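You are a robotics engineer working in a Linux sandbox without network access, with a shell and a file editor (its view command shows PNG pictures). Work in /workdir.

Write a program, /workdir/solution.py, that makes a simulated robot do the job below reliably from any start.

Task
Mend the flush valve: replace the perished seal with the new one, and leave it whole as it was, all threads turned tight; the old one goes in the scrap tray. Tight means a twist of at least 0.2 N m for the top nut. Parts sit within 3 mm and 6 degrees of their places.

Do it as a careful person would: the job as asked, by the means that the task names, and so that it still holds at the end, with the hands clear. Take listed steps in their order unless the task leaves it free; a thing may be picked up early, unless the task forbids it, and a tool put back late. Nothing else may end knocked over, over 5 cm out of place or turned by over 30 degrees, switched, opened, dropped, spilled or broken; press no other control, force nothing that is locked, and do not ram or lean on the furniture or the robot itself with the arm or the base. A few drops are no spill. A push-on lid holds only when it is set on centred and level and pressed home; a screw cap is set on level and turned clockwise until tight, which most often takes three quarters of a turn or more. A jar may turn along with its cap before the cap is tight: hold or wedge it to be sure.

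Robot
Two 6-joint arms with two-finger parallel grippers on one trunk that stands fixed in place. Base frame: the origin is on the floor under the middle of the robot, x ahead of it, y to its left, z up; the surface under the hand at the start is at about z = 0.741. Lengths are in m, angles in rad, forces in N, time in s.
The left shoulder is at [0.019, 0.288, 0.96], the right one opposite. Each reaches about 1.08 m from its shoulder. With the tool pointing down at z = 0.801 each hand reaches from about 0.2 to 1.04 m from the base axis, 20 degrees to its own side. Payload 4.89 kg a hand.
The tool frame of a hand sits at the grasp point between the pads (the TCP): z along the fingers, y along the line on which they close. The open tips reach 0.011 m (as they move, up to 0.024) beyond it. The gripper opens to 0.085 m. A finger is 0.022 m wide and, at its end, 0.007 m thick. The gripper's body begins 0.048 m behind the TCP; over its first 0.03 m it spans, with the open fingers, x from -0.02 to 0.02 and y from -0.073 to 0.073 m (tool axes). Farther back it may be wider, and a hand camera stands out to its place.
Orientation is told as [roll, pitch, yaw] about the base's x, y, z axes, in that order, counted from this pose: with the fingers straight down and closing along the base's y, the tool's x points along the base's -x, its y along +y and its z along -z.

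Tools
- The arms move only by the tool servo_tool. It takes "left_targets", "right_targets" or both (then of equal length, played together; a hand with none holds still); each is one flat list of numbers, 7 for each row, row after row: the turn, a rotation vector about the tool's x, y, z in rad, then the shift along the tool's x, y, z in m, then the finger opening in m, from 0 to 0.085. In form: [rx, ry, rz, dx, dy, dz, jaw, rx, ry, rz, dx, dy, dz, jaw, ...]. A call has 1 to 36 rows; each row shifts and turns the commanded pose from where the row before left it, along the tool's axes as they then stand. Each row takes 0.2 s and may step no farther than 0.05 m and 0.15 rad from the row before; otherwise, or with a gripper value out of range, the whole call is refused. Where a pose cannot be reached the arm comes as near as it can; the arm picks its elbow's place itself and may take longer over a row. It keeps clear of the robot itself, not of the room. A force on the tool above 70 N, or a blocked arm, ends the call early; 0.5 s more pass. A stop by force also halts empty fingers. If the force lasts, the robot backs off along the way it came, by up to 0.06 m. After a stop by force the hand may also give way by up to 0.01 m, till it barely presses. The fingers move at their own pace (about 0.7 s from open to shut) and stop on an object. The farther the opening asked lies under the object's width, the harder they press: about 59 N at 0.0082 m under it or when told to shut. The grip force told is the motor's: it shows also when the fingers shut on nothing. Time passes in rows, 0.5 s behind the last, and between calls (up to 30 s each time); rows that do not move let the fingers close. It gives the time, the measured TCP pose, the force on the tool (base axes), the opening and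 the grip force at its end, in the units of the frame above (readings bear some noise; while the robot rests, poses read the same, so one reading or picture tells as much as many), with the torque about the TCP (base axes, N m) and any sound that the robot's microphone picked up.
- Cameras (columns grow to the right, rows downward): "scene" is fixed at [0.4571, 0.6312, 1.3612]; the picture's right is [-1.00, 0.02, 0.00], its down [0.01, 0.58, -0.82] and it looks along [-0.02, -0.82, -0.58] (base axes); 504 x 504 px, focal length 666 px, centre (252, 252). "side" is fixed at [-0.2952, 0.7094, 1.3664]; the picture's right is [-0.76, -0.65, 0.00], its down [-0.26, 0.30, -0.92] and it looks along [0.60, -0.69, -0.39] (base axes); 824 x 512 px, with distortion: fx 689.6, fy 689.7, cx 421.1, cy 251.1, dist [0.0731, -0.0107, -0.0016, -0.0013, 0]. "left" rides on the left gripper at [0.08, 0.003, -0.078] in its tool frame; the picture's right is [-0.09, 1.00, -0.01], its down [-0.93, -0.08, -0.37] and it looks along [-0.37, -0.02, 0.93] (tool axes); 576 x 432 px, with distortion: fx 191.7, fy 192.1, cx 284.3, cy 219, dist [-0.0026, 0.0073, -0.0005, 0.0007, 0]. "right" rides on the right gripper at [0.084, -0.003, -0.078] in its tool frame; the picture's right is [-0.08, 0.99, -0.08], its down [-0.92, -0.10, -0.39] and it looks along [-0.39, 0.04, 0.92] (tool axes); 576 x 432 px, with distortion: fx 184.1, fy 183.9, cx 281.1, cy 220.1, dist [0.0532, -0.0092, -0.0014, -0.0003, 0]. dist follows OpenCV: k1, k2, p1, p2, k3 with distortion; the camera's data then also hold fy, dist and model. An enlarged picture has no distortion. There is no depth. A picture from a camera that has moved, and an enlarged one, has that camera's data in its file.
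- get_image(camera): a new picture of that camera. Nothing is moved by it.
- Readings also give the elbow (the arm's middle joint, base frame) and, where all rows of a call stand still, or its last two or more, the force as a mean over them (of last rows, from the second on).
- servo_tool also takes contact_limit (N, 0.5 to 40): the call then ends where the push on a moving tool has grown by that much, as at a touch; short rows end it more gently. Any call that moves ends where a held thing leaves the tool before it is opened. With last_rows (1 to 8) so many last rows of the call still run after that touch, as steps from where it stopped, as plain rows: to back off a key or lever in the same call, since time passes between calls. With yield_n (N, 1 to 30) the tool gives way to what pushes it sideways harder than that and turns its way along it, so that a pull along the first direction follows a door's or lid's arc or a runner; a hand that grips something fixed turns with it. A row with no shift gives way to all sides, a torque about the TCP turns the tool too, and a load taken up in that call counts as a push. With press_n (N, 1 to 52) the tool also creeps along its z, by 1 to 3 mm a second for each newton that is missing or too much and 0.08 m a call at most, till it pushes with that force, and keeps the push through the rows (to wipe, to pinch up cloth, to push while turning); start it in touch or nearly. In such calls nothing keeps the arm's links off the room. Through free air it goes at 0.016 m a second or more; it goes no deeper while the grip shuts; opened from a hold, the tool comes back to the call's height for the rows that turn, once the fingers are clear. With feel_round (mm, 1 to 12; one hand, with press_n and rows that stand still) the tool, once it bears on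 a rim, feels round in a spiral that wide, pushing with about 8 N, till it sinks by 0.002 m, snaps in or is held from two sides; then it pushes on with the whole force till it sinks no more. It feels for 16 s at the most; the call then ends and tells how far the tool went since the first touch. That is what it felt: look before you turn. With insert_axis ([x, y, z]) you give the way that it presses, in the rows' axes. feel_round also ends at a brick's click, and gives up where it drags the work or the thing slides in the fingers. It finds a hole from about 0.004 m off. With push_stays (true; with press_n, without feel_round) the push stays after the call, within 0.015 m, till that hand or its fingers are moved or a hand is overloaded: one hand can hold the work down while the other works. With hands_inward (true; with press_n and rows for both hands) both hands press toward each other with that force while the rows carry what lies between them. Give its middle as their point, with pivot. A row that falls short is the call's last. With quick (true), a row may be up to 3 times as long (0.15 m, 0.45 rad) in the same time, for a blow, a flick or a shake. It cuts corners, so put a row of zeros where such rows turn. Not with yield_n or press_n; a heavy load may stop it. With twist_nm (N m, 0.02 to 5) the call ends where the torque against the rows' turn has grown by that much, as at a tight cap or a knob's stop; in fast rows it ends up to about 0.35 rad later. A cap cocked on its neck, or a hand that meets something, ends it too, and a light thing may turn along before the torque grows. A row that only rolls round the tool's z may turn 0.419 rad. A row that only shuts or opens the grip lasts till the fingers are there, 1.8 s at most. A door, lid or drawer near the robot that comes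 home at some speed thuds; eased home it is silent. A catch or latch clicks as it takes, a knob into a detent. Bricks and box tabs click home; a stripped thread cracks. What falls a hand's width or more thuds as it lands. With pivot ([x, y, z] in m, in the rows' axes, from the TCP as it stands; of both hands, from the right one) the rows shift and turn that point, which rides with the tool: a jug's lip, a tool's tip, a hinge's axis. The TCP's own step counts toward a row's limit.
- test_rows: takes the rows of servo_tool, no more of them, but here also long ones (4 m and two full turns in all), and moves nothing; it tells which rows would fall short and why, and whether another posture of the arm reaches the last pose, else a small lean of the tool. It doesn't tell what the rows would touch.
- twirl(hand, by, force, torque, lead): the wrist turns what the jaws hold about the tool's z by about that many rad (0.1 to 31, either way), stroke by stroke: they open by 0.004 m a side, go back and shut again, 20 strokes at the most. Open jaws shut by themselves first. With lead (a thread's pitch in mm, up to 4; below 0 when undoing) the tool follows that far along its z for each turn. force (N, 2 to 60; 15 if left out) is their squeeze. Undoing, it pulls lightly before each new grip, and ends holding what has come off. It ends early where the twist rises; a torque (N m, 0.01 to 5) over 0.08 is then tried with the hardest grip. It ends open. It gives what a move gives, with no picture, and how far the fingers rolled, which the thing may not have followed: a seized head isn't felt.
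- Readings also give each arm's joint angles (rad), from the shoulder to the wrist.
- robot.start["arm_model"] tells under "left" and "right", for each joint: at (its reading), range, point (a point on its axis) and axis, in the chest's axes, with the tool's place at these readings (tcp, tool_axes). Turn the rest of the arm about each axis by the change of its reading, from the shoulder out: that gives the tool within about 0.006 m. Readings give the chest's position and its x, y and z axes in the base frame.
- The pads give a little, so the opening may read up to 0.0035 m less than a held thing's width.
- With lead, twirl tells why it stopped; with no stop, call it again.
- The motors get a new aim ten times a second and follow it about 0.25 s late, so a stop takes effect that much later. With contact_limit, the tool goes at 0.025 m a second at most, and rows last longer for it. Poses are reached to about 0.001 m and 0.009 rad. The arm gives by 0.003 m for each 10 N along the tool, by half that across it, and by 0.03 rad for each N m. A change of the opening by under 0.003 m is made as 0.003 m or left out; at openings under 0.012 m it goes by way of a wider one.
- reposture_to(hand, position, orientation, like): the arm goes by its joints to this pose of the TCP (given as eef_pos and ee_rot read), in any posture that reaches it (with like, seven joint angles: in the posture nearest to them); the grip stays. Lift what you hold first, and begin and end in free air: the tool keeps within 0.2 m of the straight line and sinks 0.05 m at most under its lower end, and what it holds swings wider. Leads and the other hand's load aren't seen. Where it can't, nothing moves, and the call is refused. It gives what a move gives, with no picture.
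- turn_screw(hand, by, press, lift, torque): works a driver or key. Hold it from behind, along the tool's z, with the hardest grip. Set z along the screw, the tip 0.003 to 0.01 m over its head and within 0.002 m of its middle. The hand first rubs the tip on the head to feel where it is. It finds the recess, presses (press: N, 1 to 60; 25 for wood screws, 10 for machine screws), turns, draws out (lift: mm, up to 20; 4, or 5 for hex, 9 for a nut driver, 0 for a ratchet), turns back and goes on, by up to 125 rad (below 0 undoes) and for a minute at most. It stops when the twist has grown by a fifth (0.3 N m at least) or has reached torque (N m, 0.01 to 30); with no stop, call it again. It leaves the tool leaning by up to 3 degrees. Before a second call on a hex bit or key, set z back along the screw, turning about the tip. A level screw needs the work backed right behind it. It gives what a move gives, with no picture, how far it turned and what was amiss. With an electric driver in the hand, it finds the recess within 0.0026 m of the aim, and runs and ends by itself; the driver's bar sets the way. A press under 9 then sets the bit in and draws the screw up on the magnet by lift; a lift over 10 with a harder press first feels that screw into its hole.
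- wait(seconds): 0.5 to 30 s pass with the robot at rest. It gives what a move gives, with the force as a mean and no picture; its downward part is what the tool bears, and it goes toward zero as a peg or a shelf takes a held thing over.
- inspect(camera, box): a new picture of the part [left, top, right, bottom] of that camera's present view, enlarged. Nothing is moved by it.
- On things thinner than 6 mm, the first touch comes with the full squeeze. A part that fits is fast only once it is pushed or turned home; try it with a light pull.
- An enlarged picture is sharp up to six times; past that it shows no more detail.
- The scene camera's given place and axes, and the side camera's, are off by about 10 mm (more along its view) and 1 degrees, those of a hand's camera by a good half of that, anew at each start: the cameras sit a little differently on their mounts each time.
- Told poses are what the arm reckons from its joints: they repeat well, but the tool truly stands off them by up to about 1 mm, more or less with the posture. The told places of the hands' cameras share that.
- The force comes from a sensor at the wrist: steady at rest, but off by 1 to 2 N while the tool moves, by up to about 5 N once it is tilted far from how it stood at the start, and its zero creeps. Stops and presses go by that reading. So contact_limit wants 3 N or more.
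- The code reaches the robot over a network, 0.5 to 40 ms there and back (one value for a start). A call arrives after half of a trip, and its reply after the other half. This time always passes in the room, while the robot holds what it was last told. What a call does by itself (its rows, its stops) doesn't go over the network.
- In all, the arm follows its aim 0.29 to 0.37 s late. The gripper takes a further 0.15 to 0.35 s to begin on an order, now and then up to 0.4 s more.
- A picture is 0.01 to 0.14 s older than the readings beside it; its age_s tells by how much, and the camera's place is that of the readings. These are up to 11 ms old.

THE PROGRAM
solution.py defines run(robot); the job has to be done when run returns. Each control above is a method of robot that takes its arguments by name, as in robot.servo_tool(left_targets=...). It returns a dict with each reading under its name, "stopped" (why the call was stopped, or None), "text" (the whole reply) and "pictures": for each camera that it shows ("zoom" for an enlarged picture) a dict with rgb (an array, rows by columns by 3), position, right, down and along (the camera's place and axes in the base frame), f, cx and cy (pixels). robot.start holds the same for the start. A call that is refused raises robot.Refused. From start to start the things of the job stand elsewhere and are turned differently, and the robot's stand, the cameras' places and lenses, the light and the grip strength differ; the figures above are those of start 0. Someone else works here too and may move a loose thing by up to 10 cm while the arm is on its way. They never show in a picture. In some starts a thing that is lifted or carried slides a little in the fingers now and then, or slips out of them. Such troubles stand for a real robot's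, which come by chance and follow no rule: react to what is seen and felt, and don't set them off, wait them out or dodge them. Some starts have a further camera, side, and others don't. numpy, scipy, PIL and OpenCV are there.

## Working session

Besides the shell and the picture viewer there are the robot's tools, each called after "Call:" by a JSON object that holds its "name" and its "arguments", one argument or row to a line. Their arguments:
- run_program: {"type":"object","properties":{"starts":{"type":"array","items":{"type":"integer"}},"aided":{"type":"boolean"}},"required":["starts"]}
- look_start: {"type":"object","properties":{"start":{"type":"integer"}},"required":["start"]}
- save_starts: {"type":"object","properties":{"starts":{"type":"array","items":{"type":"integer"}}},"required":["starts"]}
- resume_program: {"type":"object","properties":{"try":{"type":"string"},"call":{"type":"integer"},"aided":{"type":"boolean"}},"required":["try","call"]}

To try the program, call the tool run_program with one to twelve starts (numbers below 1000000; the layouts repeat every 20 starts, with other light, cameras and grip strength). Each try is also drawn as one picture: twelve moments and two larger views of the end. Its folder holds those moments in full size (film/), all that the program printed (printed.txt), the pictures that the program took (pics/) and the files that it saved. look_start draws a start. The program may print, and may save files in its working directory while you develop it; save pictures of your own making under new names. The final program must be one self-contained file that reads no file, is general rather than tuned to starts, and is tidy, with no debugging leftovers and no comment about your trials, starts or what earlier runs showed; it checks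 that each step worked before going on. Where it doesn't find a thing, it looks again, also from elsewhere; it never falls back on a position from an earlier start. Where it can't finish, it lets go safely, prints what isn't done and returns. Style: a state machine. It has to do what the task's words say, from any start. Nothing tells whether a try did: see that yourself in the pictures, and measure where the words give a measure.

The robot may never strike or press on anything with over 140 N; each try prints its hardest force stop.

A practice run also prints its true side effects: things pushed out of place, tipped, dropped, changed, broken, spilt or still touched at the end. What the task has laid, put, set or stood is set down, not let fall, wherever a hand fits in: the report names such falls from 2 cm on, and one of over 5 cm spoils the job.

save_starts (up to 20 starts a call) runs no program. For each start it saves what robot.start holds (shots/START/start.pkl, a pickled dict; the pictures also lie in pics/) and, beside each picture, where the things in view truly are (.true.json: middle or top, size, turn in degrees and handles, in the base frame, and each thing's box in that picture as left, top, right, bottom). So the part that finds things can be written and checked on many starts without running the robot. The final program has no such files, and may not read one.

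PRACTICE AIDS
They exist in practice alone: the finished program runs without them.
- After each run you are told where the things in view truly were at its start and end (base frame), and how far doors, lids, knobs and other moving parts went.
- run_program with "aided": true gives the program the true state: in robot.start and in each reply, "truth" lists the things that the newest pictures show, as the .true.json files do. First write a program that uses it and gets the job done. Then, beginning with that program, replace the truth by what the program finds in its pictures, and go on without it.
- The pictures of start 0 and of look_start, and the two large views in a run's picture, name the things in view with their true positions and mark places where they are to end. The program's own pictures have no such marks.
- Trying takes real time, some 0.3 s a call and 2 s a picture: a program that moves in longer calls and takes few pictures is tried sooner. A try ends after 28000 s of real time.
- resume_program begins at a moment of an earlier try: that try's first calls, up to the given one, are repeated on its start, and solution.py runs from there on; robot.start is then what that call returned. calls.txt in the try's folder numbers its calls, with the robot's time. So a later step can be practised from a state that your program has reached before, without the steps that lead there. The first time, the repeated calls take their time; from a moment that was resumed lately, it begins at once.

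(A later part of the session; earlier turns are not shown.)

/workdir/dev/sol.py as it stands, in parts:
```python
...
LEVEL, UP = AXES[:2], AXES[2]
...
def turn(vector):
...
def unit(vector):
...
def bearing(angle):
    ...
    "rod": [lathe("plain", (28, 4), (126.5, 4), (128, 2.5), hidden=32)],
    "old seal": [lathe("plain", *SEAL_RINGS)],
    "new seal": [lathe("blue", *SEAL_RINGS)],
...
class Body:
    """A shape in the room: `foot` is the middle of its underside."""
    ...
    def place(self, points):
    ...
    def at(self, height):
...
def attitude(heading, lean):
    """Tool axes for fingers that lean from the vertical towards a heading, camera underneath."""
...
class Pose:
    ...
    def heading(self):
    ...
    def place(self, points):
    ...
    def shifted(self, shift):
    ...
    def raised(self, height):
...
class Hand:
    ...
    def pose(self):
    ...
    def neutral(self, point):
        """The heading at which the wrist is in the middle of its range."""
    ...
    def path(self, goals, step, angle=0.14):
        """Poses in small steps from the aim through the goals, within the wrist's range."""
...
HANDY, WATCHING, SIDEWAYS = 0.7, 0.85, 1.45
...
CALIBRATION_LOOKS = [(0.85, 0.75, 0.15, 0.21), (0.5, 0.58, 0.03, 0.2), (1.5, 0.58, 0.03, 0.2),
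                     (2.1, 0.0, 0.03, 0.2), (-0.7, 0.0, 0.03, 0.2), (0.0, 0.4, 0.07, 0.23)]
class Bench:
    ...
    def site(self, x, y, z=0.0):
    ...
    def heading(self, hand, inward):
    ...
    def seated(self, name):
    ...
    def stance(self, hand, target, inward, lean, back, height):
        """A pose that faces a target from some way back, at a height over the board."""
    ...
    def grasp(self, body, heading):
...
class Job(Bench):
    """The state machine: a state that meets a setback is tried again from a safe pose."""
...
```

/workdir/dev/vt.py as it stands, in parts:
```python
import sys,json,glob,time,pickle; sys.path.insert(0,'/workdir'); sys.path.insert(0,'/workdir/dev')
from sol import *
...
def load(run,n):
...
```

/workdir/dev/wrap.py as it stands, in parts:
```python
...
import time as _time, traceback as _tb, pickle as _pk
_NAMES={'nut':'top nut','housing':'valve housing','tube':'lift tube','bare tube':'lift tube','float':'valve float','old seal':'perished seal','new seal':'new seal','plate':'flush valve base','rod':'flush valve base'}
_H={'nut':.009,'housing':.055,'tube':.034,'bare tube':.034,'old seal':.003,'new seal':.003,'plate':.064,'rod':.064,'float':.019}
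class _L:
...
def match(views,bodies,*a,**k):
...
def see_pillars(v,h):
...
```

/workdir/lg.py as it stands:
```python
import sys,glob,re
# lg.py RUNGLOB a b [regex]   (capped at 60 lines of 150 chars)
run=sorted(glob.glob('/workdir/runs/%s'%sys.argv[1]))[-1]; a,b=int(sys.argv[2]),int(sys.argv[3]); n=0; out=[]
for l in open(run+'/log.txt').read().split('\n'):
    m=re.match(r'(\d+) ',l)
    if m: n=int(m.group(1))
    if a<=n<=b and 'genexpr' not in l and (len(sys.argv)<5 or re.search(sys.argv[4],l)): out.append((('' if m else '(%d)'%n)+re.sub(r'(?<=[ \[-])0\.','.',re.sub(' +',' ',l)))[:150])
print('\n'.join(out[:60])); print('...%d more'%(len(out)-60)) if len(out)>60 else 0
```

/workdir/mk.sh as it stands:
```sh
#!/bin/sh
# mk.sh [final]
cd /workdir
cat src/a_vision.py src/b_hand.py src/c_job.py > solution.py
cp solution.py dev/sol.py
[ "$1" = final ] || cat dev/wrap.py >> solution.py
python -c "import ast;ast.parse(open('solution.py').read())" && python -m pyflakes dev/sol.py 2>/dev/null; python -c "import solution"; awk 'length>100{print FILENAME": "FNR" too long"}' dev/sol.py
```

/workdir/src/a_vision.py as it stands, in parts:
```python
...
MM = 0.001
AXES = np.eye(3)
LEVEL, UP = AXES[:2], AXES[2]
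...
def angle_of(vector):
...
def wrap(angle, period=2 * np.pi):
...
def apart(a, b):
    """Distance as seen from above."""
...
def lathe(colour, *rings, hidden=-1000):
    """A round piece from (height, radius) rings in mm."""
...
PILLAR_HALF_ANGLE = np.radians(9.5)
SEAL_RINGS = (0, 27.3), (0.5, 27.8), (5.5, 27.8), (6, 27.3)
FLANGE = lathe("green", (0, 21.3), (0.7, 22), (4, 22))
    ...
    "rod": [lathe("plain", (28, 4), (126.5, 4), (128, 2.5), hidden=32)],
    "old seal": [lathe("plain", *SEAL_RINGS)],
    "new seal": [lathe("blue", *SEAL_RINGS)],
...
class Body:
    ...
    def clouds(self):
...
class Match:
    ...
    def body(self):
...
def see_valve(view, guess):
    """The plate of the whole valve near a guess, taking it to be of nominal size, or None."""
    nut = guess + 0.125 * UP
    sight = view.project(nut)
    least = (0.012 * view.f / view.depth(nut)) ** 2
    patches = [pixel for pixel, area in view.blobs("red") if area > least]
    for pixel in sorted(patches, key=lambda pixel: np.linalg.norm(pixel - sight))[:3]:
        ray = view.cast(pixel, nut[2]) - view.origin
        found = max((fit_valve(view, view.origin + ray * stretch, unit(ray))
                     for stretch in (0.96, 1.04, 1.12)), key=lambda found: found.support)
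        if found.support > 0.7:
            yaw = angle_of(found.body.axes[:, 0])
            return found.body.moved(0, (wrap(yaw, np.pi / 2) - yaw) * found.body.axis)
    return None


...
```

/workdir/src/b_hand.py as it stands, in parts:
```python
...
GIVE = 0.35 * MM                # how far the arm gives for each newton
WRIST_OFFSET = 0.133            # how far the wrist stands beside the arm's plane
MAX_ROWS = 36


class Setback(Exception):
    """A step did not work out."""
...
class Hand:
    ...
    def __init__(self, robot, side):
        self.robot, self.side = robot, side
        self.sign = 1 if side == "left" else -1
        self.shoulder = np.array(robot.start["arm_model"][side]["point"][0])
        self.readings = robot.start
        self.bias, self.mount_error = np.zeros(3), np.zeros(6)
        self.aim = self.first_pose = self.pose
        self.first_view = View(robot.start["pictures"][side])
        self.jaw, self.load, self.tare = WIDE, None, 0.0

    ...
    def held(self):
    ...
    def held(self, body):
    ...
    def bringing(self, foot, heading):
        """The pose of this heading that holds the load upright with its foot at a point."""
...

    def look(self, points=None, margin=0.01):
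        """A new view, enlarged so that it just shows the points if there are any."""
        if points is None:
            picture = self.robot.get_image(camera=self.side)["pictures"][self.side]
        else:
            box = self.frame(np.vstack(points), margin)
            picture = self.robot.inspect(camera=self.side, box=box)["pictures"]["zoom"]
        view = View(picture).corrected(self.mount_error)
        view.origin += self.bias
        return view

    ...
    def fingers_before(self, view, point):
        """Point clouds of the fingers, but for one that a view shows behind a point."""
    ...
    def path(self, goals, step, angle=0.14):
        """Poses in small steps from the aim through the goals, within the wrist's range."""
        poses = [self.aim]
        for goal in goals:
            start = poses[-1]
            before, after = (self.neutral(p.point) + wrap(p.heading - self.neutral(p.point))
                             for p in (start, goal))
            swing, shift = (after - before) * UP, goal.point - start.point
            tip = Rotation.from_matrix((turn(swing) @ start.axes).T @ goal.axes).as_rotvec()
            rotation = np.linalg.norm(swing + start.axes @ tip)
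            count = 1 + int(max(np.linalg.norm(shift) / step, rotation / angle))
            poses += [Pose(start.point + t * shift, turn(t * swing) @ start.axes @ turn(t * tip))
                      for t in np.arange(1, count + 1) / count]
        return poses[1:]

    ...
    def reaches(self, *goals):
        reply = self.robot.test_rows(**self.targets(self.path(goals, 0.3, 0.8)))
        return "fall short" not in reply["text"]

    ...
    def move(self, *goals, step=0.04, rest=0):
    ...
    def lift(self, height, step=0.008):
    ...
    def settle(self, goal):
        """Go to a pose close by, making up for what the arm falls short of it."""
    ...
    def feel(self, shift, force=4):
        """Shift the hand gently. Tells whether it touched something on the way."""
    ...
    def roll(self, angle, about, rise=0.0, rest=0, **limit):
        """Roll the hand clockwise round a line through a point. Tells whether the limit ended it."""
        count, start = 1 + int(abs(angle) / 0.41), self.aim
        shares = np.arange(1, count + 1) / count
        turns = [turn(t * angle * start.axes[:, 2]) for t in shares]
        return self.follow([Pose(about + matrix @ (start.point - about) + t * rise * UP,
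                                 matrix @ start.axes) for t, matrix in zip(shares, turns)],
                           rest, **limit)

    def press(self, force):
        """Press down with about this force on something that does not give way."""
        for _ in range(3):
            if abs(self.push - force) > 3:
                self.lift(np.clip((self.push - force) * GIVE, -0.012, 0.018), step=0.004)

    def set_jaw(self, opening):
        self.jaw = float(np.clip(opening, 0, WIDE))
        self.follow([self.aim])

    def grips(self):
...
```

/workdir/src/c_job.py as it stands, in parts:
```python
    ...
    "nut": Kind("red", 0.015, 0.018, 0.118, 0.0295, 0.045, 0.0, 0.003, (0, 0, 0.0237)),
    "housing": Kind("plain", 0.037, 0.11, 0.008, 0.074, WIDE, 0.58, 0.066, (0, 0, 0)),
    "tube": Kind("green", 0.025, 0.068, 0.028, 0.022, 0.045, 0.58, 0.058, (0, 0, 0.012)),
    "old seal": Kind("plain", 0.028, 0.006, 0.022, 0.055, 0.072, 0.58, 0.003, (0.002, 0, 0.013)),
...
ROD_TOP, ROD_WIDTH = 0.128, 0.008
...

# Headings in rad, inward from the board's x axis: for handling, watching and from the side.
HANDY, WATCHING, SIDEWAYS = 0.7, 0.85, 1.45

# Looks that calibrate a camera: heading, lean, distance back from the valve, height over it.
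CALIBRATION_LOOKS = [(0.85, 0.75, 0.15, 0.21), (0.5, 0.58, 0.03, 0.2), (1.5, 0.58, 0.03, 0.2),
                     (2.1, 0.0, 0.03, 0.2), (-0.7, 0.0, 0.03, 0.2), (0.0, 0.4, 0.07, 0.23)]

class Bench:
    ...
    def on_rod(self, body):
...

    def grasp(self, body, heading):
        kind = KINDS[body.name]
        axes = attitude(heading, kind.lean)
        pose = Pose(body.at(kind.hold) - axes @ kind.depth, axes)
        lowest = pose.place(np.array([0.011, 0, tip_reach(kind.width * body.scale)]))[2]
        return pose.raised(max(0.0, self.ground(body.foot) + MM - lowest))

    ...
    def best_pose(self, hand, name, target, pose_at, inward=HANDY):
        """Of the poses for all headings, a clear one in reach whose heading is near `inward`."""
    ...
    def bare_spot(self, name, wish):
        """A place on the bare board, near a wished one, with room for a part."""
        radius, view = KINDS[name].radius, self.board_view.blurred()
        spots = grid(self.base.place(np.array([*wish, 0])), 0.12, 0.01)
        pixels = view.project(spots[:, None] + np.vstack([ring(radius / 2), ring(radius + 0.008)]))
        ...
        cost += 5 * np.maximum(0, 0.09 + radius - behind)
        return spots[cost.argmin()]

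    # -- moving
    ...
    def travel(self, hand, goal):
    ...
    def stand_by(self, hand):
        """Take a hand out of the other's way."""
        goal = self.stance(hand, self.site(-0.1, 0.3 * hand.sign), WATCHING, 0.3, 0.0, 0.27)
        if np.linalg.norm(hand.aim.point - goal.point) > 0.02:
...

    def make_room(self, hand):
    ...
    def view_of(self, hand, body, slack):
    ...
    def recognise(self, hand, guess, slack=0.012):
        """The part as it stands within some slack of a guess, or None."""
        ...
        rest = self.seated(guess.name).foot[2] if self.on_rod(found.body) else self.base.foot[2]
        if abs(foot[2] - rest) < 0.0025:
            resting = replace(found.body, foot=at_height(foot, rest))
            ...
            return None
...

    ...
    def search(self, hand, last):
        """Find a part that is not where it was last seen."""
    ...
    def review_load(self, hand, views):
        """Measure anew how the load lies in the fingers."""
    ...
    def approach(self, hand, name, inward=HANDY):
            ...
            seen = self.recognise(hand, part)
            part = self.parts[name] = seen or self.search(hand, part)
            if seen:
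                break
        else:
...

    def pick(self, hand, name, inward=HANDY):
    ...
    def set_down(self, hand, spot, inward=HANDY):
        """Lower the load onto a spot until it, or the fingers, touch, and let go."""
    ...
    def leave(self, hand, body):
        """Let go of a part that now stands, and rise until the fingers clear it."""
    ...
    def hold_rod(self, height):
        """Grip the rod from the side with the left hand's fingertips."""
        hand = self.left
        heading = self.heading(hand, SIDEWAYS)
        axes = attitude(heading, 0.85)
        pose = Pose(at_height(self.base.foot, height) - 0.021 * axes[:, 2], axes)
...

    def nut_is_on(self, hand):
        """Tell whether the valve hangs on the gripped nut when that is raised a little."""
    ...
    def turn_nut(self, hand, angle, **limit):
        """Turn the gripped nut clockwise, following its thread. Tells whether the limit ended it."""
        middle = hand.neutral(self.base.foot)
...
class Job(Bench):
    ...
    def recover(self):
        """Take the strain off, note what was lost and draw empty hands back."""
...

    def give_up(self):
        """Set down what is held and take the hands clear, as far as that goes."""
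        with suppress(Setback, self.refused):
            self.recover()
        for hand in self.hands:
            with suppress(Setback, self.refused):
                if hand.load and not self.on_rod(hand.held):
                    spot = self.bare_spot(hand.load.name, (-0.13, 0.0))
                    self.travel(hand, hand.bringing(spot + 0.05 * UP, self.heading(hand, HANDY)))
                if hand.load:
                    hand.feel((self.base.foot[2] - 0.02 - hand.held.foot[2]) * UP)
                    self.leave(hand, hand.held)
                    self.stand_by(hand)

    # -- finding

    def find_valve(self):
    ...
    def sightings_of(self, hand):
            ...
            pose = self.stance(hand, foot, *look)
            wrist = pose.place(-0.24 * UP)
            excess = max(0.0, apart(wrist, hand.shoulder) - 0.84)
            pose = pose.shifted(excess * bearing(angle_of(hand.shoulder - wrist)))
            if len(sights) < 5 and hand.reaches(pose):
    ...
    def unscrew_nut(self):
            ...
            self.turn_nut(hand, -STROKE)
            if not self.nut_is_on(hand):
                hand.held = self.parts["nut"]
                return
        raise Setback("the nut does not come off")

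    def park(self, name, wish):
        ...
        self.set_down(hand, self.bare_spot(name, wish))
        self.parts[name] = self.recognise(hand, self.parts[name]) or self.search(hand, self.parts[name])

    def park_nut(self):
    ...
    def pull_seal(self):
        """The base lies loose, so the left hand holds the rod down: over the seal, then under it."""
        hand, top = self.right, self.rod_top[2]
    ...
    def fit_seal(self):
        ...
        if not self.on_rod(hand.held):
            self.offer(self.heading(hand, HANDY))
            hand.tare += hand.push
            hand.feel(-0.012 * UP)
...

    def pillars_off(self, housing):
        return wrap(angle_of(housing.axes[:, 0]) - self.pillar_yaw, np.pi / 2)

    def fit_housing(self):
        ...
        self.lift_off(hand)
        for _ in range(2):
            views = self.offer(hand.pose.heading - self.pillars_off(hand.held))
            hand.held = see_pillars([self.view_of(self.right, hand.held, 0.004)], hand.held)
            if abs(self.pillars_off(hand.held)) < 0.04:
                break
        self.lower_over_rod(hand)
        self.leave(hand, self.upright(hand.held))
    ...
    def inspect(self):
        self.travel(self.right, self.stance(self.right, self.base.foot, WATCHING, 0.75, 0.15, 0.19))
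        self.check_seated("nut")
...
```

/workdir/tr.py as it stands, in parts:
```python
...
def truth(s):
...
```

View /workdir/start0/pics/000_scene.png

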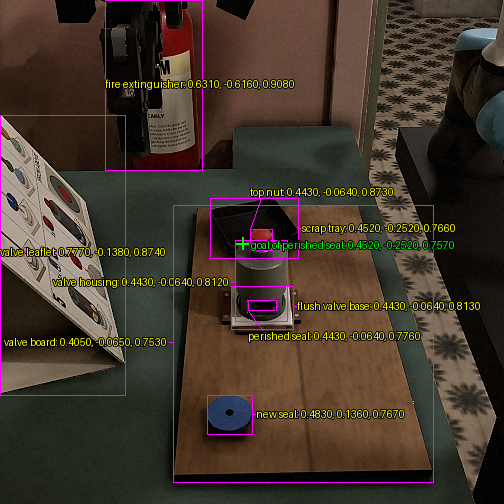

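```bash
cd /workdir && cat tr.py && python - <<'E'
from tr import truth
import numpy as np, pickle
for s in range(20):
    T=truth(s)
    f=lambda n:(np.round(T[n]['centre'][:2],3).tolist() if n in T else None)
    print(s,f('valve housing'),T['valve board']['yaw'],f('new seal'),f('scrap tray'),round(T['valve housing']['size'][2]/.11,3),[ (n[:10],np.round(t['centre'][:2],2).tolist()) for n,t in T.items() if n not in('valve housing','valve board','new seal','scrap tray','top nut','lift tube','valve float','perished seal','flush valve base') and 'centre' in t])
st=pickle.load(open('shots/0/start.pkl','rb'))
for k,v in st['arm_model']['left'].items(): print(k,np.round(v,3).tolist())
E
```

```text
import json,glob,pickle
def truth(s):
    out={}
    for f in glob.glob('shots/%d/pics/*.true.json'%s):
        for t in json.load(open(f))['things']:
            out.setdefault(t['name'],t)
    return out
if __name__=='__main__':
  for s in range(20):
    T=truth(s); d=pickle.load(open('shots/%d/start.pkl'%s,'rb'))
    print('---',s,list(d['pictures']),d['left_eef_pos'],d['right_eef_pos'], d['pictures']['scene']['position'])
    for n in ['valve board','flush valve base','valve housing','top nut','lift tube','valve float','perished seal','new seal','scrap tray','valve leaflet']:
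        t=T.get(n)
        if t: print('  ',n[-7:],t['centre'],t['size'],t['yaw'],t['foot_top_z'])
    print('   others',[ (n,T[n].get('centre')) for n in T if n not in ['valve board','flush valve base','valve housing','top nut','lift tube','valve float','perished seal','new seal','scrap tray','valve leaflet','scrap']])
0 [0.443, -0.064] -89.0 [0.483, 0.136] [0.452, -0.252] 0.936 [('valve leaf', [0.78, -0.14]), ('fire extin', [0.63, -0.62]), ('yellow t-s', [0.62, 0.37])]Traceback (most recent call last):
  File "<stdin>", line 6, in <module>
KeyError: 'valve board'
```

```bash
cd /workdir && python lg.py 013_start2 130 165 | cut -c1-170
```

```text
130 pic left
(130) match recognise housing sup .95 d[-.3 .6 -.4] tilt .0 ERR[.4 -.4 -.2] ttilt 0
(130) match recognise housing sup .91 d[-.2 .1 .0] tilt .0 ERR[.3 -.3 .2] ttilt 0
(130)== park_tube t172 real 422
132 l approach/travel t174 [525.4 19.2 891.3] F[.9 -1.6 2.0] M0.05 g45.1 
133 pic left
(133) match recognise tube sup .86 d[.5 -.3 .3] tilt .0 ERR[.4 -.1 .6] ttilt 0
(133) match recognise tube sup .86 d[.2 -.1 .0] tilt .0 ERR[.6 -.2 .2] ttilt 0
(133) match centred bare tube sup .24 d[.2 -.3 .0] tilt .0 ERR[.8 -.5 .2] ttilt 0
134 l approach/settle t176 [526.2 17.1 891.6] F[.3 -1.2 1.6] M0.05 g45.1 
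135 l approach/settle t177 [527.0 18.1 891.5] F[-.1 -1.7 1.9] M0.11 g45.1 
136 l approach/feel t179 [526.8 18.0 845.4] F[.5 -1.2 2.0] M0.07 g45.1 
137 pic left
(137) match recognise tube sup .79 d[-.1 .3 .5] tilt .0 ERR[.8 -.2 .7] ttilt 0
(137) match recognise tube sup .80 d[.4 -.3 .0] tilt .0 ERR[1.2 -.4 .2] ttilt 0
(137) match centred bare tube sup .32 d[-.1 -.0 .0] tilt .0 ERR[1.1 -.5 .2] ttilt 0
138 l approach/settle t180 [526.9 17.9 846.5] F[.8 -1.4 1.3] M0.06 g45.1 
139 l shut/set_jaw t182 [526.9 17.9 846.6] F[.1 -1.4 1.3] M0.10 g22.1 
140 l lift_off/lift t185 [526.7 16.9 965.0] F[.4 -1.5 .8] M0.06 g22.1 {ft tube [531 14 931] y-87 t0} {e float [531 13 916] y-87 t0}
142 l set_down/travel t187 [382.1 171.7 865.1] F[.3 -1.5 1.3] M0.08 g22.1 {ft tube [386 169 831] y-88 t1} {e float [386 169 816] y-88 t1}
143 pic left
(143) match review_load tube sup .81 d[-.8 1.0 .9] tilt 1.7 ERR[.9 -.7 .6] ttilt 1
(143) match centred bare tube sup .24 d[-.1 .2 .0] tilt 1.7 ERR[.8 -.6 .6] ttilt 1
144 l set_down/settle t188 [382.3 172.6 857.4] F[.1 -1.8 1.7] M0.10 g22.1 {ft tube [387 169 824] y-87 t1} {e float [387 168 809] y-87 t1}
145 l set_down/feel t190 [382.7 172.7 840.1] F[.2 -1.3 1.5] M0.09 g22.1 {ft tube [388 169 806] y-87 t1} {e float [388 168 791] y-87 t1}
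(145)!! SETBACK Setback('the tube did not come down on its spot')
(145)== recover t190 real 463
146 r <module>/recover t191 [444.8 -289.1 1019.9] F[.8 -.5 -.4] M0.05 g85.1 
147 l <module>/recover t193 [382.7 172.7 840.1] F[.1 -1.3 1.5] M0.08 g22.1 
148 r let_go/set_jaw t194 [444.8 -289.1 1019.9] F[.9 -.4 -.4] M0.05 g85.1 
(148)== park_tube t194 real 472
149 l lift_off/lift t197 [382.4 172.6 963.6] F[.1 -2.1 .8] M0.14 g22.1 {ft tube [387 169 929] y-87 t1} {e float [387 168 914] y-87 t1}
151 l set_down/travel t198 [382.7 172.3 890.6] F[.2 -1.6 1.3] M0.10 g22.1 {ft tube [388 168 857] y-87 t1} {e float [388 168 842] y-87 t1}
(151)!! SETBACK Setback('the left hand did not get where it was sent')
(151)== recover t198 real 489
152 r <module>/recover t200 [444.8 -289.1 1019.9] F[.8 -.9 -.5] M0.06 g85.1 
153 l <module>/recover t201 [382.5 172.3 890.6] F[.1 -1.3 1.4] M0.09 g22.1 
154 r let_go/set_jaw t202 [444.8 -289.1 1019.9] F[.8 -.9 -.5] M0.06 g85.1 
(154)== park_tube t202 real 499
155 l lift_off/lift t204 [382.3 172.3 964.3] F[.3 -2.1 .7] M0.10 g22.1 {ft tube [387 168 930] y-87 t1} {e float [388 168 915] y-87 t1}
157 l set_down/travel t206 [382.5 172.4 890.6] F[.2 -1.9 1.2] M0.12 g22.1 {ft tube [387 168 857] y-87 t1} {e float [388 168 842] y-87 t1}
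(157)!! SETBACK Setback('the left hand did not get where it was sent')
(157)== recover t206 real 511
158 r <module>/recover t207 [444.8 -289.1 1019.9] F[.7 -.4 .1] M0.05 g85.1 
159 l <module>/recover t208 [382.4 172.4 890.6] F[.0 -1.8 .7] M0.11 g22.1 
160 r let_go/set_jaw t209 [444.8 -289.1 1019.9] F[.7 -.4 .1] M0.04 g85.1 
(160)== park_tube t209 real 523
161 l lift_off/lift t211 [382.1 171.8 964.5] F[.6 -1.6 .8] M0.05 g22.1 {ft tube [387 168 930] y-87 t1} {e float [388 168 915] y-87 t1}
163 l set_down/travel t213 [382.7 171.7 891.3] F[.6 -2.0 1.2] M0.12 g22.1 {ft tube [388 168 857] y-87 t1} {e float [388 167 842] y-87 t1}
(163)!! SETBACK Setback('the left hand did not get where it was sent')
(163)== recover t213 real 535
164 r <module>/recover t214 [444.9 -289.3 1019.9] F[.9 -.7 -.5] M0.06 g85.1 
165 l <module>/recover t216 [382.6 171.7 891.4] F[.6 -2.0 .9] M0.12 g22.1 
```

```bash
cd /workdir && python - <<'E'
from tr import truth
import numpy as np, pickle
for s in range(20):
    T=truth(s)
    f=lambda n:(np.round(T[n]['centre'][:2],3).tolist() if n in T else None)
    print(s,f('valve housing'),T['valve housing']['yaw']+90,f('new seal'),f('scrap tray'),round(T['valve housing']['size'][2]/.11,3))
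st=pickle.load(open('shots/0/start.pkl','rb'))
for k,v in st['arm_model']['left'].items(): print(k,np.round(v,3).tolist())
print(st['arm_model']['right']['point'][0], st['arm_model']['right']['range'])
E
tail -3 runs/013_start2/calls.txt | cut -c1-300; grep -n '^14[3-6]' runs/013_start2/calls.txt | cut -c1-300
```

```text
0 [0.443, -0.064] 1.0 [0.483, 0.136] [0.452, -0.252] 0.936
1 [0.824, -0.005] 1.0 [0.866, 0.204] [0.865, -0.2] 0.973
2 [0.53, 0.014] 3.0 [0.561, 0.224] [0.568, -0.19] 1.0
3 [0.511, 0.058] -3.0 [0.567, 0.261] [0.524, -0.154] 0.991
4 [0.494, -0.009] 9.0 [0.509, 0.206] [0.54, -0.206] 0.991
5 [0.466, -0.089] -7.0 [0.537, 0.101] [0.454, -0.3] 0.927
6 [0.567, -0.042] -14.0 [0.656, 0.143] [0.544, -0.238] 0.945
7 [0.632, 0.003] -7.0 [0.699, 0.208] [0.641, -0.213] 0.991
8 [0.425, -0.084] -2.0 [0.477, 0.111] [0.455, -0.283] 0.927
9 [0.522, -0.121] -9.0 [0.6, 0.073] [0.509, -0.349] 0.991
10 [0.749, -0.007] 30.0 [0.687, 0.181] [0.863, -0.171] 0.936
11 [0.481, -0.076] -6.0 [0.549, 0.123] [0.479, -0.291] 0.982
12 [0.849, 0.028] -8.0 [0.914, 0.219] None 0.936
13 [0.708, -0.006] 15.0 [0.696, 0.2] [0.767, -0.198] 0.964
14 [0.558, -0.006] -11.0 [0.633, 0.173] [0.546, -0.196] 0.918
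15 [0.488, -0.012] -2.0 [0.543, 0.194] [0.525, -0.233] 0.982
16 [0.491, -0.012] -4.0 [0.545, 0.18] [0.504, -0.204] 0.927
17 [0.476, -0.022] -2.0 [0.53, 0.182] [0.492, -0.219] 0.964
18 [0.501, 0.132] 4.0 [0.527, 0.326] [0.547, -0.066] 0.936
19 [0.482, -0.06] -3.0 [0.54, 0.146] [0.511, -0.266] 1.0
at [0.304, 0.14, 0.0, 1.451, 1.592, 1.57, 0.304]
range [[-2.967, 2.967], [-1.658, 1.955], [0.0, 0.0], [0.035, 2.862], [-1.152, 4.765], [-2.967, 2.967], [-3.054, 3.054]]
point [[0.06, 0.42, 0.0], [0.019, 0.288, 0.0], [0.019, 0.288, 0.0], [0.115, 0.396, 0.421], [0.489, 0.278, 0.413], [0.451, 0.157, 0.413], [0.546, 0.127, 0.313]]
axis [[0.0, 0.0, -1.0], [0.299, 0.954, 0.0], [0.0, 0.0, 0.0], [0.299, 0.954, 0.0], [-0.299, -0.954, 0.0], [0.954, -0.299, 0.0], [0.0, 0.001, 1.0]]
171 223.0 s servo_tool
172 223.8 s servo_tool
173 227.3 s servo_tool
143:143 187.4 s inspect
144:144 188.4 s servo_tool
145:145 190.0 s servo_tool
146:146 191.4 s servo_toolTraceback (most recent call last):
  File "<stdin>", line 8, in <module>
    return _wrapfunc(a, 'round', decimals=decimals, out=out)
    return _wrapit(obj, method, *args, **kwds)
    result = getattr(arr, method)(*args, **kwds)
numpy._core._exceptions._UFuncOutputCastingError: Cannot cast ufunc 'multiply' output from dtype('float64') to dtype('bool') with casting rule 'same_kind'
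```

```bash
cd /workdir && cat > dev/t6.py <<'E'
import sys; sys.path[:0]=['/workdir','/workdir/dev']
from sol import *
from tr import truth
import pickle
class R:
    Refused=Exception
def span(h,pose):
    w=pose.place(-0.242*UP); ahead=bearing(h.neutral(w)); link=unit(np.cross(pose.axes[:,2],np.cross(UP,ahead)))
    v=w-0.1*link-(h.shoulder*[1,1,0]+0.96*UP)
    return v@ahead,np.hypot(v@ahead,v[2])
def job(s):
    r=R(); r.start=pickle.load(open('shots/%d/start.pkl'%s,'rb')); j=Job(r); T=truth(s); H=T['valve housing']; sc=H['size'][2]/.11
    j.base=Body('plate',np.array(H['centre'])-0.063*sc*UP,turn(np.radians(H['yaw']+90)*UP),sc); return j
if __name__=='__main__':
  j=job(2)
  for z in (.84,.89,.96): print('fail',np.round(span(j.left,Pose(np.array([.382,.172,z]),attitude(-.65,.58))),3), end=' ')
  print('ok housing',np.round(span(j.left,Pose(np.array([.392,.006,.816]),attitude(-.65,.58))),3))
  print('s  sbL sbR | watchR | holdL holdL0 | oldR oldRup | newL | houseUp.3 | nutUp | calL0 calR0 | lookL lookR')
  for s in range(20):
    j=job(s); L,Rr=j.hands; b=j.base
    f=lambda h,p:'%2d/%2d'%tuple(100*np.array(span(h,p)))
    ax=attitude(j.heading(L,1.45),.85); hold=Pose(b.at(.037)-.021*ax[:,2],ax)
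    old=j.grasp(j.seated('old seal'),j.heading(Rr,1.45))
    new=j.grasp(replace(b,name='new seal',foot=j.site(.044,.2,.012)),j.heading(L,.7))
    print('%2d'%s,*[f(h,j.stance(h,j.site(-.1,.3*h.sign),WATCHING,.3,0,.27)) for h in j.hands],'|',f(Rr,j.stance(Rr,b.foot,WATCHING,.75,.15,.19)),'|',f(L,hold),f(L,hold.shifted(-.045*bearing(hold.heading))),'|',f(Rr,old),f(Rr,old.raised(.15)),'|',f(L,new),'|',
      f(L,Pose(b.at(.228),attitude(j.heading(L,.7),.3))),'|',f(L,Pose(b.at(.2),attitude(0,0))),'|',*[f(h,j.stance(h,b.foot,*CALIBRATION_LOOKS[0])) for h in j.hands],'|',*[f(h,j.stance(h,j.site(.03,.2*h.sign),HANDY,.3,.05,.23)) for h in j.hands])
E
python dev/t6.py
```

```text
fail [0.153 0.156] fail [0.153 0.174] fail [0.153 0.216] ok housing [0.297 0.297]
s  sbL sbR | watchR | holdL holdL0 | oldR oldRup | newL | houseUp.3 | nutUp | calL0 calR0 | lookL lookR
 0 13/30 10/30 |  7/13 | 35/35 31/31 | 30/30 30/34 | 26/26 | 43/48 | 50/54 | 19/22  7/15 | 25/34 20/31
 1 50/57 51/58 | 48/49 | 66/66 64/64 | 69/69 69/70 | 60/60 | 69/73 | 76/79 | 48/50 48/50 | 60/64 60/65
 2 18/33 22/35 | 22/24 | 37/37 34/34 | 43/43 43/46 | 30/30 | 43/48 | 50/55 | 19/23 22/25 | 29/37 33/40
 3 19/34 18/33 | 23/25 | 34/34 33/33 | 43/43 43/46 | 29/29 | 39/45 | 46/51 | 15/20 23/26 | 29/37 30/38
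 4 11/29 21/35 | 18/21 | 34/34 30/30 | 40/40 40/43 | 25/25 | 42/47 | 49/54 | 19/21 18/22 | 24/32 31/38
 5 20/33  7/28 |  7/12 | 40/40 37/37 | 30/30 30/33 | 32/32 | 46/50 | 53/57 | 23/25  7/14 | 32/39 18/29
 6 33/44 15/32 | 21/23 | 47/47 46/46 | 41/41 41/43 | 43/43 | 50/55 | 57/61 | 29/32 21/24 | 42/49 27/36
 7 35/44 27/38 | 29/31 | 49/50 48/48 | 50/50 50/52 | 45/45 | 52/56 | 59/63 | 31/33 29/31 | 44/49 38/44
 8 13/31  5/30 |  4/12 | 35/36 32/32 | 27/27 27/32 | 26/26 | 44/48 | 50/55 | 20/23  4/14 | 26/35 16/29
 9 28/40 12/31 | 11/16 | 47/47 44/44 | 33/33 33/37 | 40/40 | 53/57 | 59/64 | 30/32 11/17 | 39/46 23/33
10 31/40 62/68 | 52/54 | 54/54 49/50 | 68/68 68/71 | 43/43 | 63/66 | 69/73 | 41/43 52/54 | 42/48 67/71
11 21/35  9/30 | 10/14 | 40/40 37/37 | 32/32 32/36 | 33/33 | 46/51 | 53/58 | 23/26 10/16 | 32/39 21/31
12 58/64 49/55 | 50/51 | 70/70 69/69 | 71/71 71/72 | 67/67 | 70/73 | 77/79 | 52/54 50/52 | 66/70 60/64
13 31/40 48/55 | 41/43 | 52/52 48/49 | 61/61 61/63 | 43/43 | 59/63 | 66/69 | 36/38 41/43 | 43/48 55/60
14 30/41 17/32 | 23/25 | 44/44 43/43 | 42/42 42/45 | 39/39 | 47/51 | 54/58 | 25/29 23/25 | 39/46 29/37
15 17/33 14/31 | 16/19 | 36/36 33/33 | 37/37 37/40 | 28/29 | 42/47 | 49/54 | 18/22 16/20 | 28/36 25/34
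16 18/33 13/30 | 16/19 | 36/36 34/34 | 37/37 37/40 | 30/30 | 42/47 | 49/54 | 18/22 16/20 | 29/37 25/33
17 16/32 12/30 | 14/17 | 35/35 32/32 | 35/35 35/39 | 28/28 | 42/47 | 49/54 | 18/21 14/18 | 27/36 24/33
18 14/32 24/37 | 29/30 | 29/29 27/27 | 49/49 49/51 | 23/23 | 33/40 | 40/46 |  9/17 29/31 | 23/33 36/43
19 18/32 12/30 | 11/15 | 38/39 35/35 | 34/34 34/37 | 31/31 | 45/50 | 52/57 | 21/24 11/16 | 30/37 23/32
```

```bash
cd /workdir && python lg.py 013_start0 0 52 'travel|stand_by|test|see_valve|==' | cut -c1-140; ls runs/013_start2 runs/013_start2/film; cat runs/013_start2/printed.txt | head
```

```text
(0)== find_valve t0 real 0
(1) see_valve [439.2 -68.4 723.9]
(1)== measure_valve t0 real 2
2 l make_room/stand_by t3 [338.0 242.5 1022.8] F[-.4 1.1 -.4] M0.00 g85.1 
4 r sightings_of/travel t6 [343.6 -171.0 963.7] F[-1.7 1.2 -.8] M-.19 g85.1 
(5) see_valve [457.4 -49.8 731.1]
7 r sightings_of/travel t8 [415.5 -72.2 952.7] F[-1.2 1.3 -.6] M-.13 g85.1 
(8) see_valve [452.3 -60.3 731.1]
10 r sightings_of/travel t12 [440.0 -87.8 953.1] F[-.6 .2 -.5] M-.10 g85.1 
(11) see_valve [443.7 -54.1 730.8]
13 r sightings_of/travel t15 [457.4 -83.5 953.2] F[.1 -.0 .0] M-.02 g85.1 
(14) see_valve [441.3 -60.7 727.6]
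16 r sightings_of/travel t21 [418.9 -38.6 953.0] F[.1 .2 -.0] M-.01 g85.1 
(17) see_valve [446.3 -68.7 728.4]
18 r make_room/stand_by t25 [343.2 -357.9 1024.4] F[-1.0 .5 -.4] M-.09 g85.1 
20 l sightings_of/travel t27 [340.2 55.1 963.5] F[-.6 .9 .3] M-.05 g85.1 
(21) see_valve [460.1 -71.5 738.2]
23 l sightings_of/travel t29 [413.8 -43.1 953.2] F[-.3 1.0 -.1] M-.09 g85.1 
(24) see_valve [453.9 -59.9 737.8]
26 l sightings_of/travel t33 [438.2 -27.1 953.2] F[-.1 .9 -.4] M0.03 g85.1 
(27) see_valve [452.5 -71.9 738.6]
29 l sightings_of/travel t36 [455.9 -30.8 953.4] F[-.1 .4 .3] M0.02 g85.1 
(30) see_valve [447.1 -75.0 735.1]
32 l sightings_of/travel t42 [417.9 -76.4 953.3] F[.0 .4 .2] M0.02 g85.1 
(33) see_valve [441.2 -54.5 735.3]
(33)== survey_board t42 real 56
34 l survey_board/stand_by t46 [339.1 233.5 1024.1] F[-.3 .6 .3] M0.00 g85.1 
36 r lookouts/travel t48 [407.9 -297.6 982.2] F[.1 .7 -.2] M-.03 g85.1 
38 r survey_board/stand_by t49 [347.1 -365.6 1022.3] F[-.7 .1 -.6] M-.07 g85.1 
41 l lookouts/travel t51 [393.4 152.7 983.5] F[.6 .2 -.1] M-.04 g85.1 
(43)== unscrew_nut t51 real 68
45 l approach/travel t54 [442.8 -64.7 942.1] F[.2 -.2 .0] M0.00 g45.1 
runs/013_start2:
calls.txt
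film
film.png
log.txt
matches.pkl
pics
printed.txt
solution.py

runs/013_start2/film:
00_0s.png
01_20s.png
02_36s.png
03_53s.png
04_70s.png
05_87s.png
06_100s.png
07_119s.png
08_139s.png
09_165s.png
10_197s.png
11_227s.png
Setback while trying to take off the tube and the float: the tube did not come down on its spot
Setback while trying to take off the tube and the float: the left hand did not get where it was sent
Setback while trying to take off the tube and the float: the left hand did not get where it was sent
Setback while trying to take off the tube and the float: the left hand did not get where it was sent
Setback while trying to take off the tube and the float: the left hand did not get where it was sent
Not done: take off the tube and the float; pull off the old seal; put the old seal in the scrap tray; fit the new seal; put back the tube and the float; put back the housing; start the nut on its thread; tighten the nut; inspect the work
```

```bash
cd /workdir && cat > dev/ed.py <<'E'
def sub(path,*pairs):
    s=open('/workdir/'+path).read()
    for a,b in zip(pairs[::2],pairs[1::2]):
        assert s.count(a)==1,(s.count(a),a[:80])
        s=s.replace(a,b)
    open('/workdir/'+path,'w').write(s)
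def method(path,name,new):
    """replace def name(...) (method or function) by new text"""
    import re
    s=open('/workdir/'+path).read()
    m=list(re.finditer(r'^( *)def %s\('%name,s,re.M)); assert len(m)==1,(name,len(m)); m=m[0]
    ind=len(m.group(1)); rest=s[m.end():]
    e=re.search(r'\n+(?= {0,%d}[^ \n])'%ind,rest)
    end=m.end()+(e.start() if e else len(rest.rstrip('\n')))
    if not new.strip(): s=s[:m.start()].rstrip('\n')+s[end:]
    else: s=s[:m.start()]+new.strip('\n')+s[end:]
    open('/workdir/'+path,'w').write(s)
E
python - <<'E'
import sys; sys.path.insert(0,'dev')
from ed import *
A,B,C='src/a_vision.py','src/b_hand.py','src/c_job.py'
sub(A,'SEAL_RINGS = (0, 27.3), (0.5, 27.8), (5.5, 27.8), (6, 27.3)','SEAL_RINGS = (0, 27.5), (0.5, 28), (5.5, 28), (6, 27.5)',
 '''    "old seal": [lathe''','''    "rod end": [lathe("plain", (116, 4), (126.5, 4), (128, 2.5), hidden=119)],
    "old seal": [lathe''',
 'if found.support > 0.7:','if found.support > 0.52:')
sub(B,'''WRIST_OFFSET = 0.133            # how far the wrist stands beside the arm's plane
''','''WRIST_OFFSET = 0.133            # how far the wrist stands beside the arm's plane
WRIST_LINKS = 0.1, 0.242        # from the wrist's first joint to its last, and on to the TCP
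SPANS = 0.215, 0.808            # how far the arm folds and stretches without strain
''',
 '''np.array(robot.start["arm_model"][side]["point"][0])''','''np.add(robot.start["chest position"],
                               robot.start["arm_model"][side]["point"][0])''',
 '''    def look(self, points=None''','''    def at_ease(self, pose):
        """Tell whether the arm is neither folded up nor stretched out in a pose."""
        wrist = pose.place(-WRIST_LINKS[1] * UP)
        ahead = bearing(self.neutral(wrist))
        link = WRIST_LINKS[0] * unit(np.cross(pose.axes[:, 2], np.cross(UP, ahead)))
        span = wrist - link - self.shoulder
        return SPANS[0] < np.hypot(span @ ahead, span[2]) < SPANS[1]

    def look(self, points=None''',
 '''            count = 1 + int(max(np.linalg.norm(shift) / step, rotation / angle))
''','''            count = 1 + int(max(np.linalg.norm(shift) / step, rotation / angle, -shift[2] / 0.02))
''',
 '''        reply = self.robot.test_rows(''','''        if not all(map(self.at_ease, goals)):
            return False
        reply = self.robot.test_rows(''',
 '''"""Roll the hand clockwise round a line through a point. Tells whether the limit ended it."""''','''"""Roll the hand clockwise about a point. Tells whether the limit ended it early."""''')
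sub(C,'WIDE, 0.58, 0.066, (0, 0, 0))','WIDE, 0.3, 0.08, (0, 0, 0))','0.045, 0.58, 0.058,','0.045, 0.3, 0.058,',
'''# Headings in rad, inward from the board's x axis: for handling, watching and from the side.
HANDY, WATCHING, SIDEWAYS = 0.7, 0.85, 1.45
''','''# Headings in rad, inward from the board's x axis: for handling and from the side.
HANDY, SIDEWAYS = 0.7, 1.45
''',
'[(0.85, 0.75, 0.15, 0.21), (0.5, 0.58, 0.03, 0.2), (1.5, 0.58, 0.03, 0.2),','[(0.5, 0.58, 0.03, 0.2), (1.2, 0.6, 0.14, 0.21), (1.6, 0.5, 0.03, 0.2),',
'[(2.1' if 0 else '''(2.1, 0.0, 0.03, 0.2), (-0.7, 0.0, 0.03, 0.2), (0.0, 0.4, 0.07, 0.23)]''','''(2.1, 0.0, 0.03, 0.2), (-0.7, 0.0, 0.03, 0.2), (0.0, 0.4, 0.07, 0.23),
                     (0.6, 0.1, 0.02, 0.19)]''',
'WATCHING, 0.3, 0.0, 0.27)','HANDY, 0.3, 0.0, 0.27)',
'''        return spots[cost.argmin()]
''','''        cost += 2 * np.maximum(0, np.abs(apart(spots, self.left.shoulder) - 0.59) - 0.17)
        return spots[cost.argmin()]
''',
'''    def grasp(self, body, heading):''','''    def watch_post(self):
        """The pose from which the right hand watches what the left one does at the valve."""
        poses = [self.stance(self.right, self.base.foot, inward, 0.62, 0.15, 0.19)
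                 for inward in np.arange(np.pi / 2 - HANDY, 1.6, 0.05)]
        return next(filter(self.right.at_ease, poses), poses[-1])

    def grasp(self, body, heading):''',
'''        if abs(foot[2] - rest) < 0.0025:''','''        if abs(foot[2] - rest) < 0.0025 and not (guess.name == "nut" and self.on_rod(guess)):''',
'''            wrist = pose.place(-0.24 * UP)
            excess = max(0.0, apart(wrist, hand.shoulder) - 0.84)
''','''            wrist = pose.place(-WRIST_LINKS[1] * UP)
            excess = max(0.0, apart(wrist, hand.shoulder) - 0.84)
''',
'''self.travel(self.right, self.stance(self.right, self.base.foot, WATCHING, 0.75, 0.15, 0.19))''','self.travel(self.right, self.watch_post())',
'''            if not self.nut_is_on(hand):
                hand.held = self.parts["nut"]
                return''','''            if self.nut_lifts_off(hand):
                return''',
'''        self.parts[name] = self.recognise(hand, self.parts[name]) or self.search(hand, self.parts[name])
''','''        part = self.parts[name]
        self.parts[name] = self.recognise(hand, part) or self.search(hand, part)
''',
'''            self.offer(self.heading(hand, HANDY))
            hand.tare''','''            self.offer()
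            hand.tare''',
'''        self.offer(self.heading(hand, HANDY))
        self.lower_over_rod''','''        self.offer()
        self.lower_over_rod''',
'''        self.offer(self.heading(hand, HANDY))
        self.make_room''','''        self.offer()
        self.make_room''',
'''        if not self.nut_is_on(hand):
            raise Setback("the nut did not take the thread")
        hand.load = None
''','''        if self.nut_lifts_off(hand):
            raise Setback("the nut did not take the thread")
''',
'''        for _ in range(2):
            views = self.offer(hand.pose.heading - self.pillars_off(hand.held))
            hand.held = see_pillars([self.view_of(self.right, hand.held, 0.004)], hand.held)
            if abs(self.pillars_off(hand.held)) < 0.04:
                break
''','''        for _ in range(3):
            heading = hand.pose.heading - self.pillars_off(hand.held)
            handy = self.heading(hand, HANDY)
            self.offer(handy + wrap(heading - handy, np.pi / 2))
            hand.held = see_pillars([self.view_of(self.right, hand.held, 0.004)], hand.held)
            if abs(self.pillars_off(hand.held)) < 0.04:
                break
''',
'''"""Turn the gripped nut clockwise, following its thread. Tells whether the limit ended it."""''','''"""Turn the gripped nut clockwise along its thread. Tells whether the limit ended it."""''',
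'''"""The base lies loose, so the left hand holds the rod down: over the seal, then under it."""''','''"""The base lies loose, so the left hand holds the rod: over the seal, then under it."""''',
)
method(C,'offer','''
    def offer(self, heading=None):
        """Hold the left hand's load upright just over the rod, as both cameras see it."""
        hand, post = self.left, self.watch_post()
        if apart(hand.held.foot, self.base.foot) > 0.01:
            self.make_room(hand)
        if heading is None:
            seat = self.seated(hand.load.name)
            across = self.heading(hand, 0) - post.heading + np.pi / 2
            heading = self.best_pose(hand, seat.name, seat.foot,
                                     partial(hand.bringing, seat.foot), across).heading
        self.travel(hand, hand.bringing(self.rod_top + 0.018 * UP, heading))
        self.travel(self.right, post)
        for _ in range(4):
            views = [hand.look([*hand.held.clouds(), *self.base.clouds()]),
                     self.right.look([*hand.held.clouds(), self.rod_top], 0.02)]
            for view in views:
                view.screens = hand.fingers_before(view, hand.held.foot)
            self.review_load(hand, views)
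            before, top = hand.held, self.see_rod_top(views)
            hand.settle(hand.bringing(top + 0.008 * UP, heading))
            if apart(before.foot, top) < 0.003 and before.tilt < 0.04:
                return
        raise Setback(f"the {hand.load.name} does not line up with the rod")

    def see_rod_top(self, views):
        """The base has some play between its battens, so the rod is looked for each time."""
        load = self.left.held
        stack = [cloud for body in self.parts.values() for cloud in body.clouds()
                 if self.on_rod(body) and body.name != load.name]
        plate = match(views, [self.base], LEVEL * 0.002, screens=load.clouds() + stack).body
        rod = replace(plate, name="rod end")
        rod = match(views, [rod], LEVEL * 0.0015, screens=load.clouds(), spacing=0.7 * MM).body
        return rod.at(ROD_TOP)
''')
method(C,'nut_is_on','''
    def nut_lifts_off(self, hand):
        """Raise the gripped nut a little; if the valve hangs on it, put it down again."""
        start, housing = hand.aim, self.seated("housing")
        hand.held = self.parts["nut"]
        for _ in range(3):
            hand.lift(0.003)
            if hand.push < -1.0:
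                break
        else:
            view = self.view_of(hand, housing, 0.012)
            found = match([view], [housing], AXES * [0.002, 0.002, 0.011])
            if found.body.foot[2] < housing.foot[2] + 0.004:
                return True
        hand.move(start, step=0.004)
        hand.load = None
        return False
''')
method(C,'give_up','''
    def give_up(self):
        """Set down what is held and take the hands clear, as far as that goes."""
        for hand in self.hands:
            with suppress(Setback, self.refused):
                self.recover()
                if hand.load and not self.on_rod(hand.held):
                    self.set_down(hand, self.bare_spot(hand.load.name, (-0.13, 0.0)))
            if hand.load:
                with suppress(Setback, self.refused):
                    hand.feel((self.base.foot[2] - 0.02 - hand.held.foot[2]) * UP)
                with suppress(Setback, self.refused):
                    self.leave(hand, hand.held)
        with suppress(Setback, self.refused):
            self.recover()
''')
sub('dev/wrap.py',"'rod':'flush valve base'}","'rod':'flush valve base','rod end':'flush valve base'}","'rod':.064,","'rod':.064,'rod end':.064,")
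E
./mk.sh; grep -n WATCHING solution.py; cat > dev/t7.py <<'E'
from t6 import *
for s in range(20):
    j=job(s); L,Rr=j.hands; b=j.base
    def cal(h,look):
        pose=j.stance(h,b.foot,*look); w=pose.place(-.242*UP); ex=max(0,apart(w,h.shoulder)-.84); return pose.shifted(ex*bearing(angle_of(h.shoulder-w)))
    print(s,[''.join('+' if h.at_ease(cal(h,l)) else '-' for l in CALIBRATION_LOOKS) for h in j.hands],'%.2f'%(j.watch_post().heading-j.heading(Rr,0)),end=' | ')
E
cd dev && python -c "
import os; os.chdir('/workdir'); import sys; sys.path.insert(0,'dev'); exec(open('dev/t7.py').read())"
```

```text
0 ['+++++++', '+++++++'] 1.12 | 1 ['+++++++', '+++++++'] 0.87 | 2 ['+++++++', '+++++++'] 0.87 | 3 ['+++++++', '+++++++'] 0.87 | 4 ['+++++++', '+++++++'] 0.87 | 5 ['+++++++', '+++++++'] 1.22 | 6 ['+++++++', '+++++++'] 0.87 | 7 ['+++++++', '+++++++'] 0.87 | 8 ['+++++++', '+++++++'] 1.22 | 9 ['+++++++', '+++++++'] 1.02 | 10 ['+++++++', '+++++++'] 0.87 | 11 ['+++++++', '+++++++'] 1.12 | 12 ['+++++++', '+++++++'] 0.87 | 13 ['+++++++', '+++++++'] 0.87 | 14 ['+++++++', '+++++++'] 0.87 | 15 ['+++++++', '+++++++'] 0.87 | 16 ['+++++++', '+++++++'] 0.87 | 17 ['+++++++', '+++++++'] 0.92 | 18 ['+++++++', '+++++++'] 0.87 | 19 ['+++++++', '+++++++'] 1.07 | 
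```

```bash
cd /workdir && python - <<'E'
import sys; sys.path.insert(0,'dev')
from ed import *
A,B,C='src/a_vision.py','src/b_hand.py','src/c_job.py'
sub(C,''',
                     (0.6, 0.1, 0.02, 0.19)]''',']',
'''            heading = hand.pose.heading - self.pillars_off(hand.held)
            handy = self.heading(hand, HANDY)
            self.offer(handy + wrap(heading - handy, np.pi / 2))
''','''            swing = wrap(hand.pose.heading - self.pillars_off(hand.held, 2 * np.pi) - handy)
            self.offer(handy + (swing if abs(swing) < 1.0 else wrap(swing, np.pi / 2)))
''',
'''    def pillars_off(self, housing):
        return wrap(angle_of(housing.axes[:, 0]) - self.pillar_yaw, np.pi / 2)''','''    def pillars_off(self, housing, period=np.pi / 2):
        return wrap(angle_of(housing.axes[:, 0]) - self.pillar_yaw, period)''',
'''        hand = self.left
        self.pick(hand, "housing")
''','''        hand, handy = self.left, self.heading(self.left, HANDY)
        self.pick(hand, "housing", HANDY - self.pillars_off(self.parts["housing"], 2 * np.pi))
''')
E
./mk.sh
```

```text
(no output)
```

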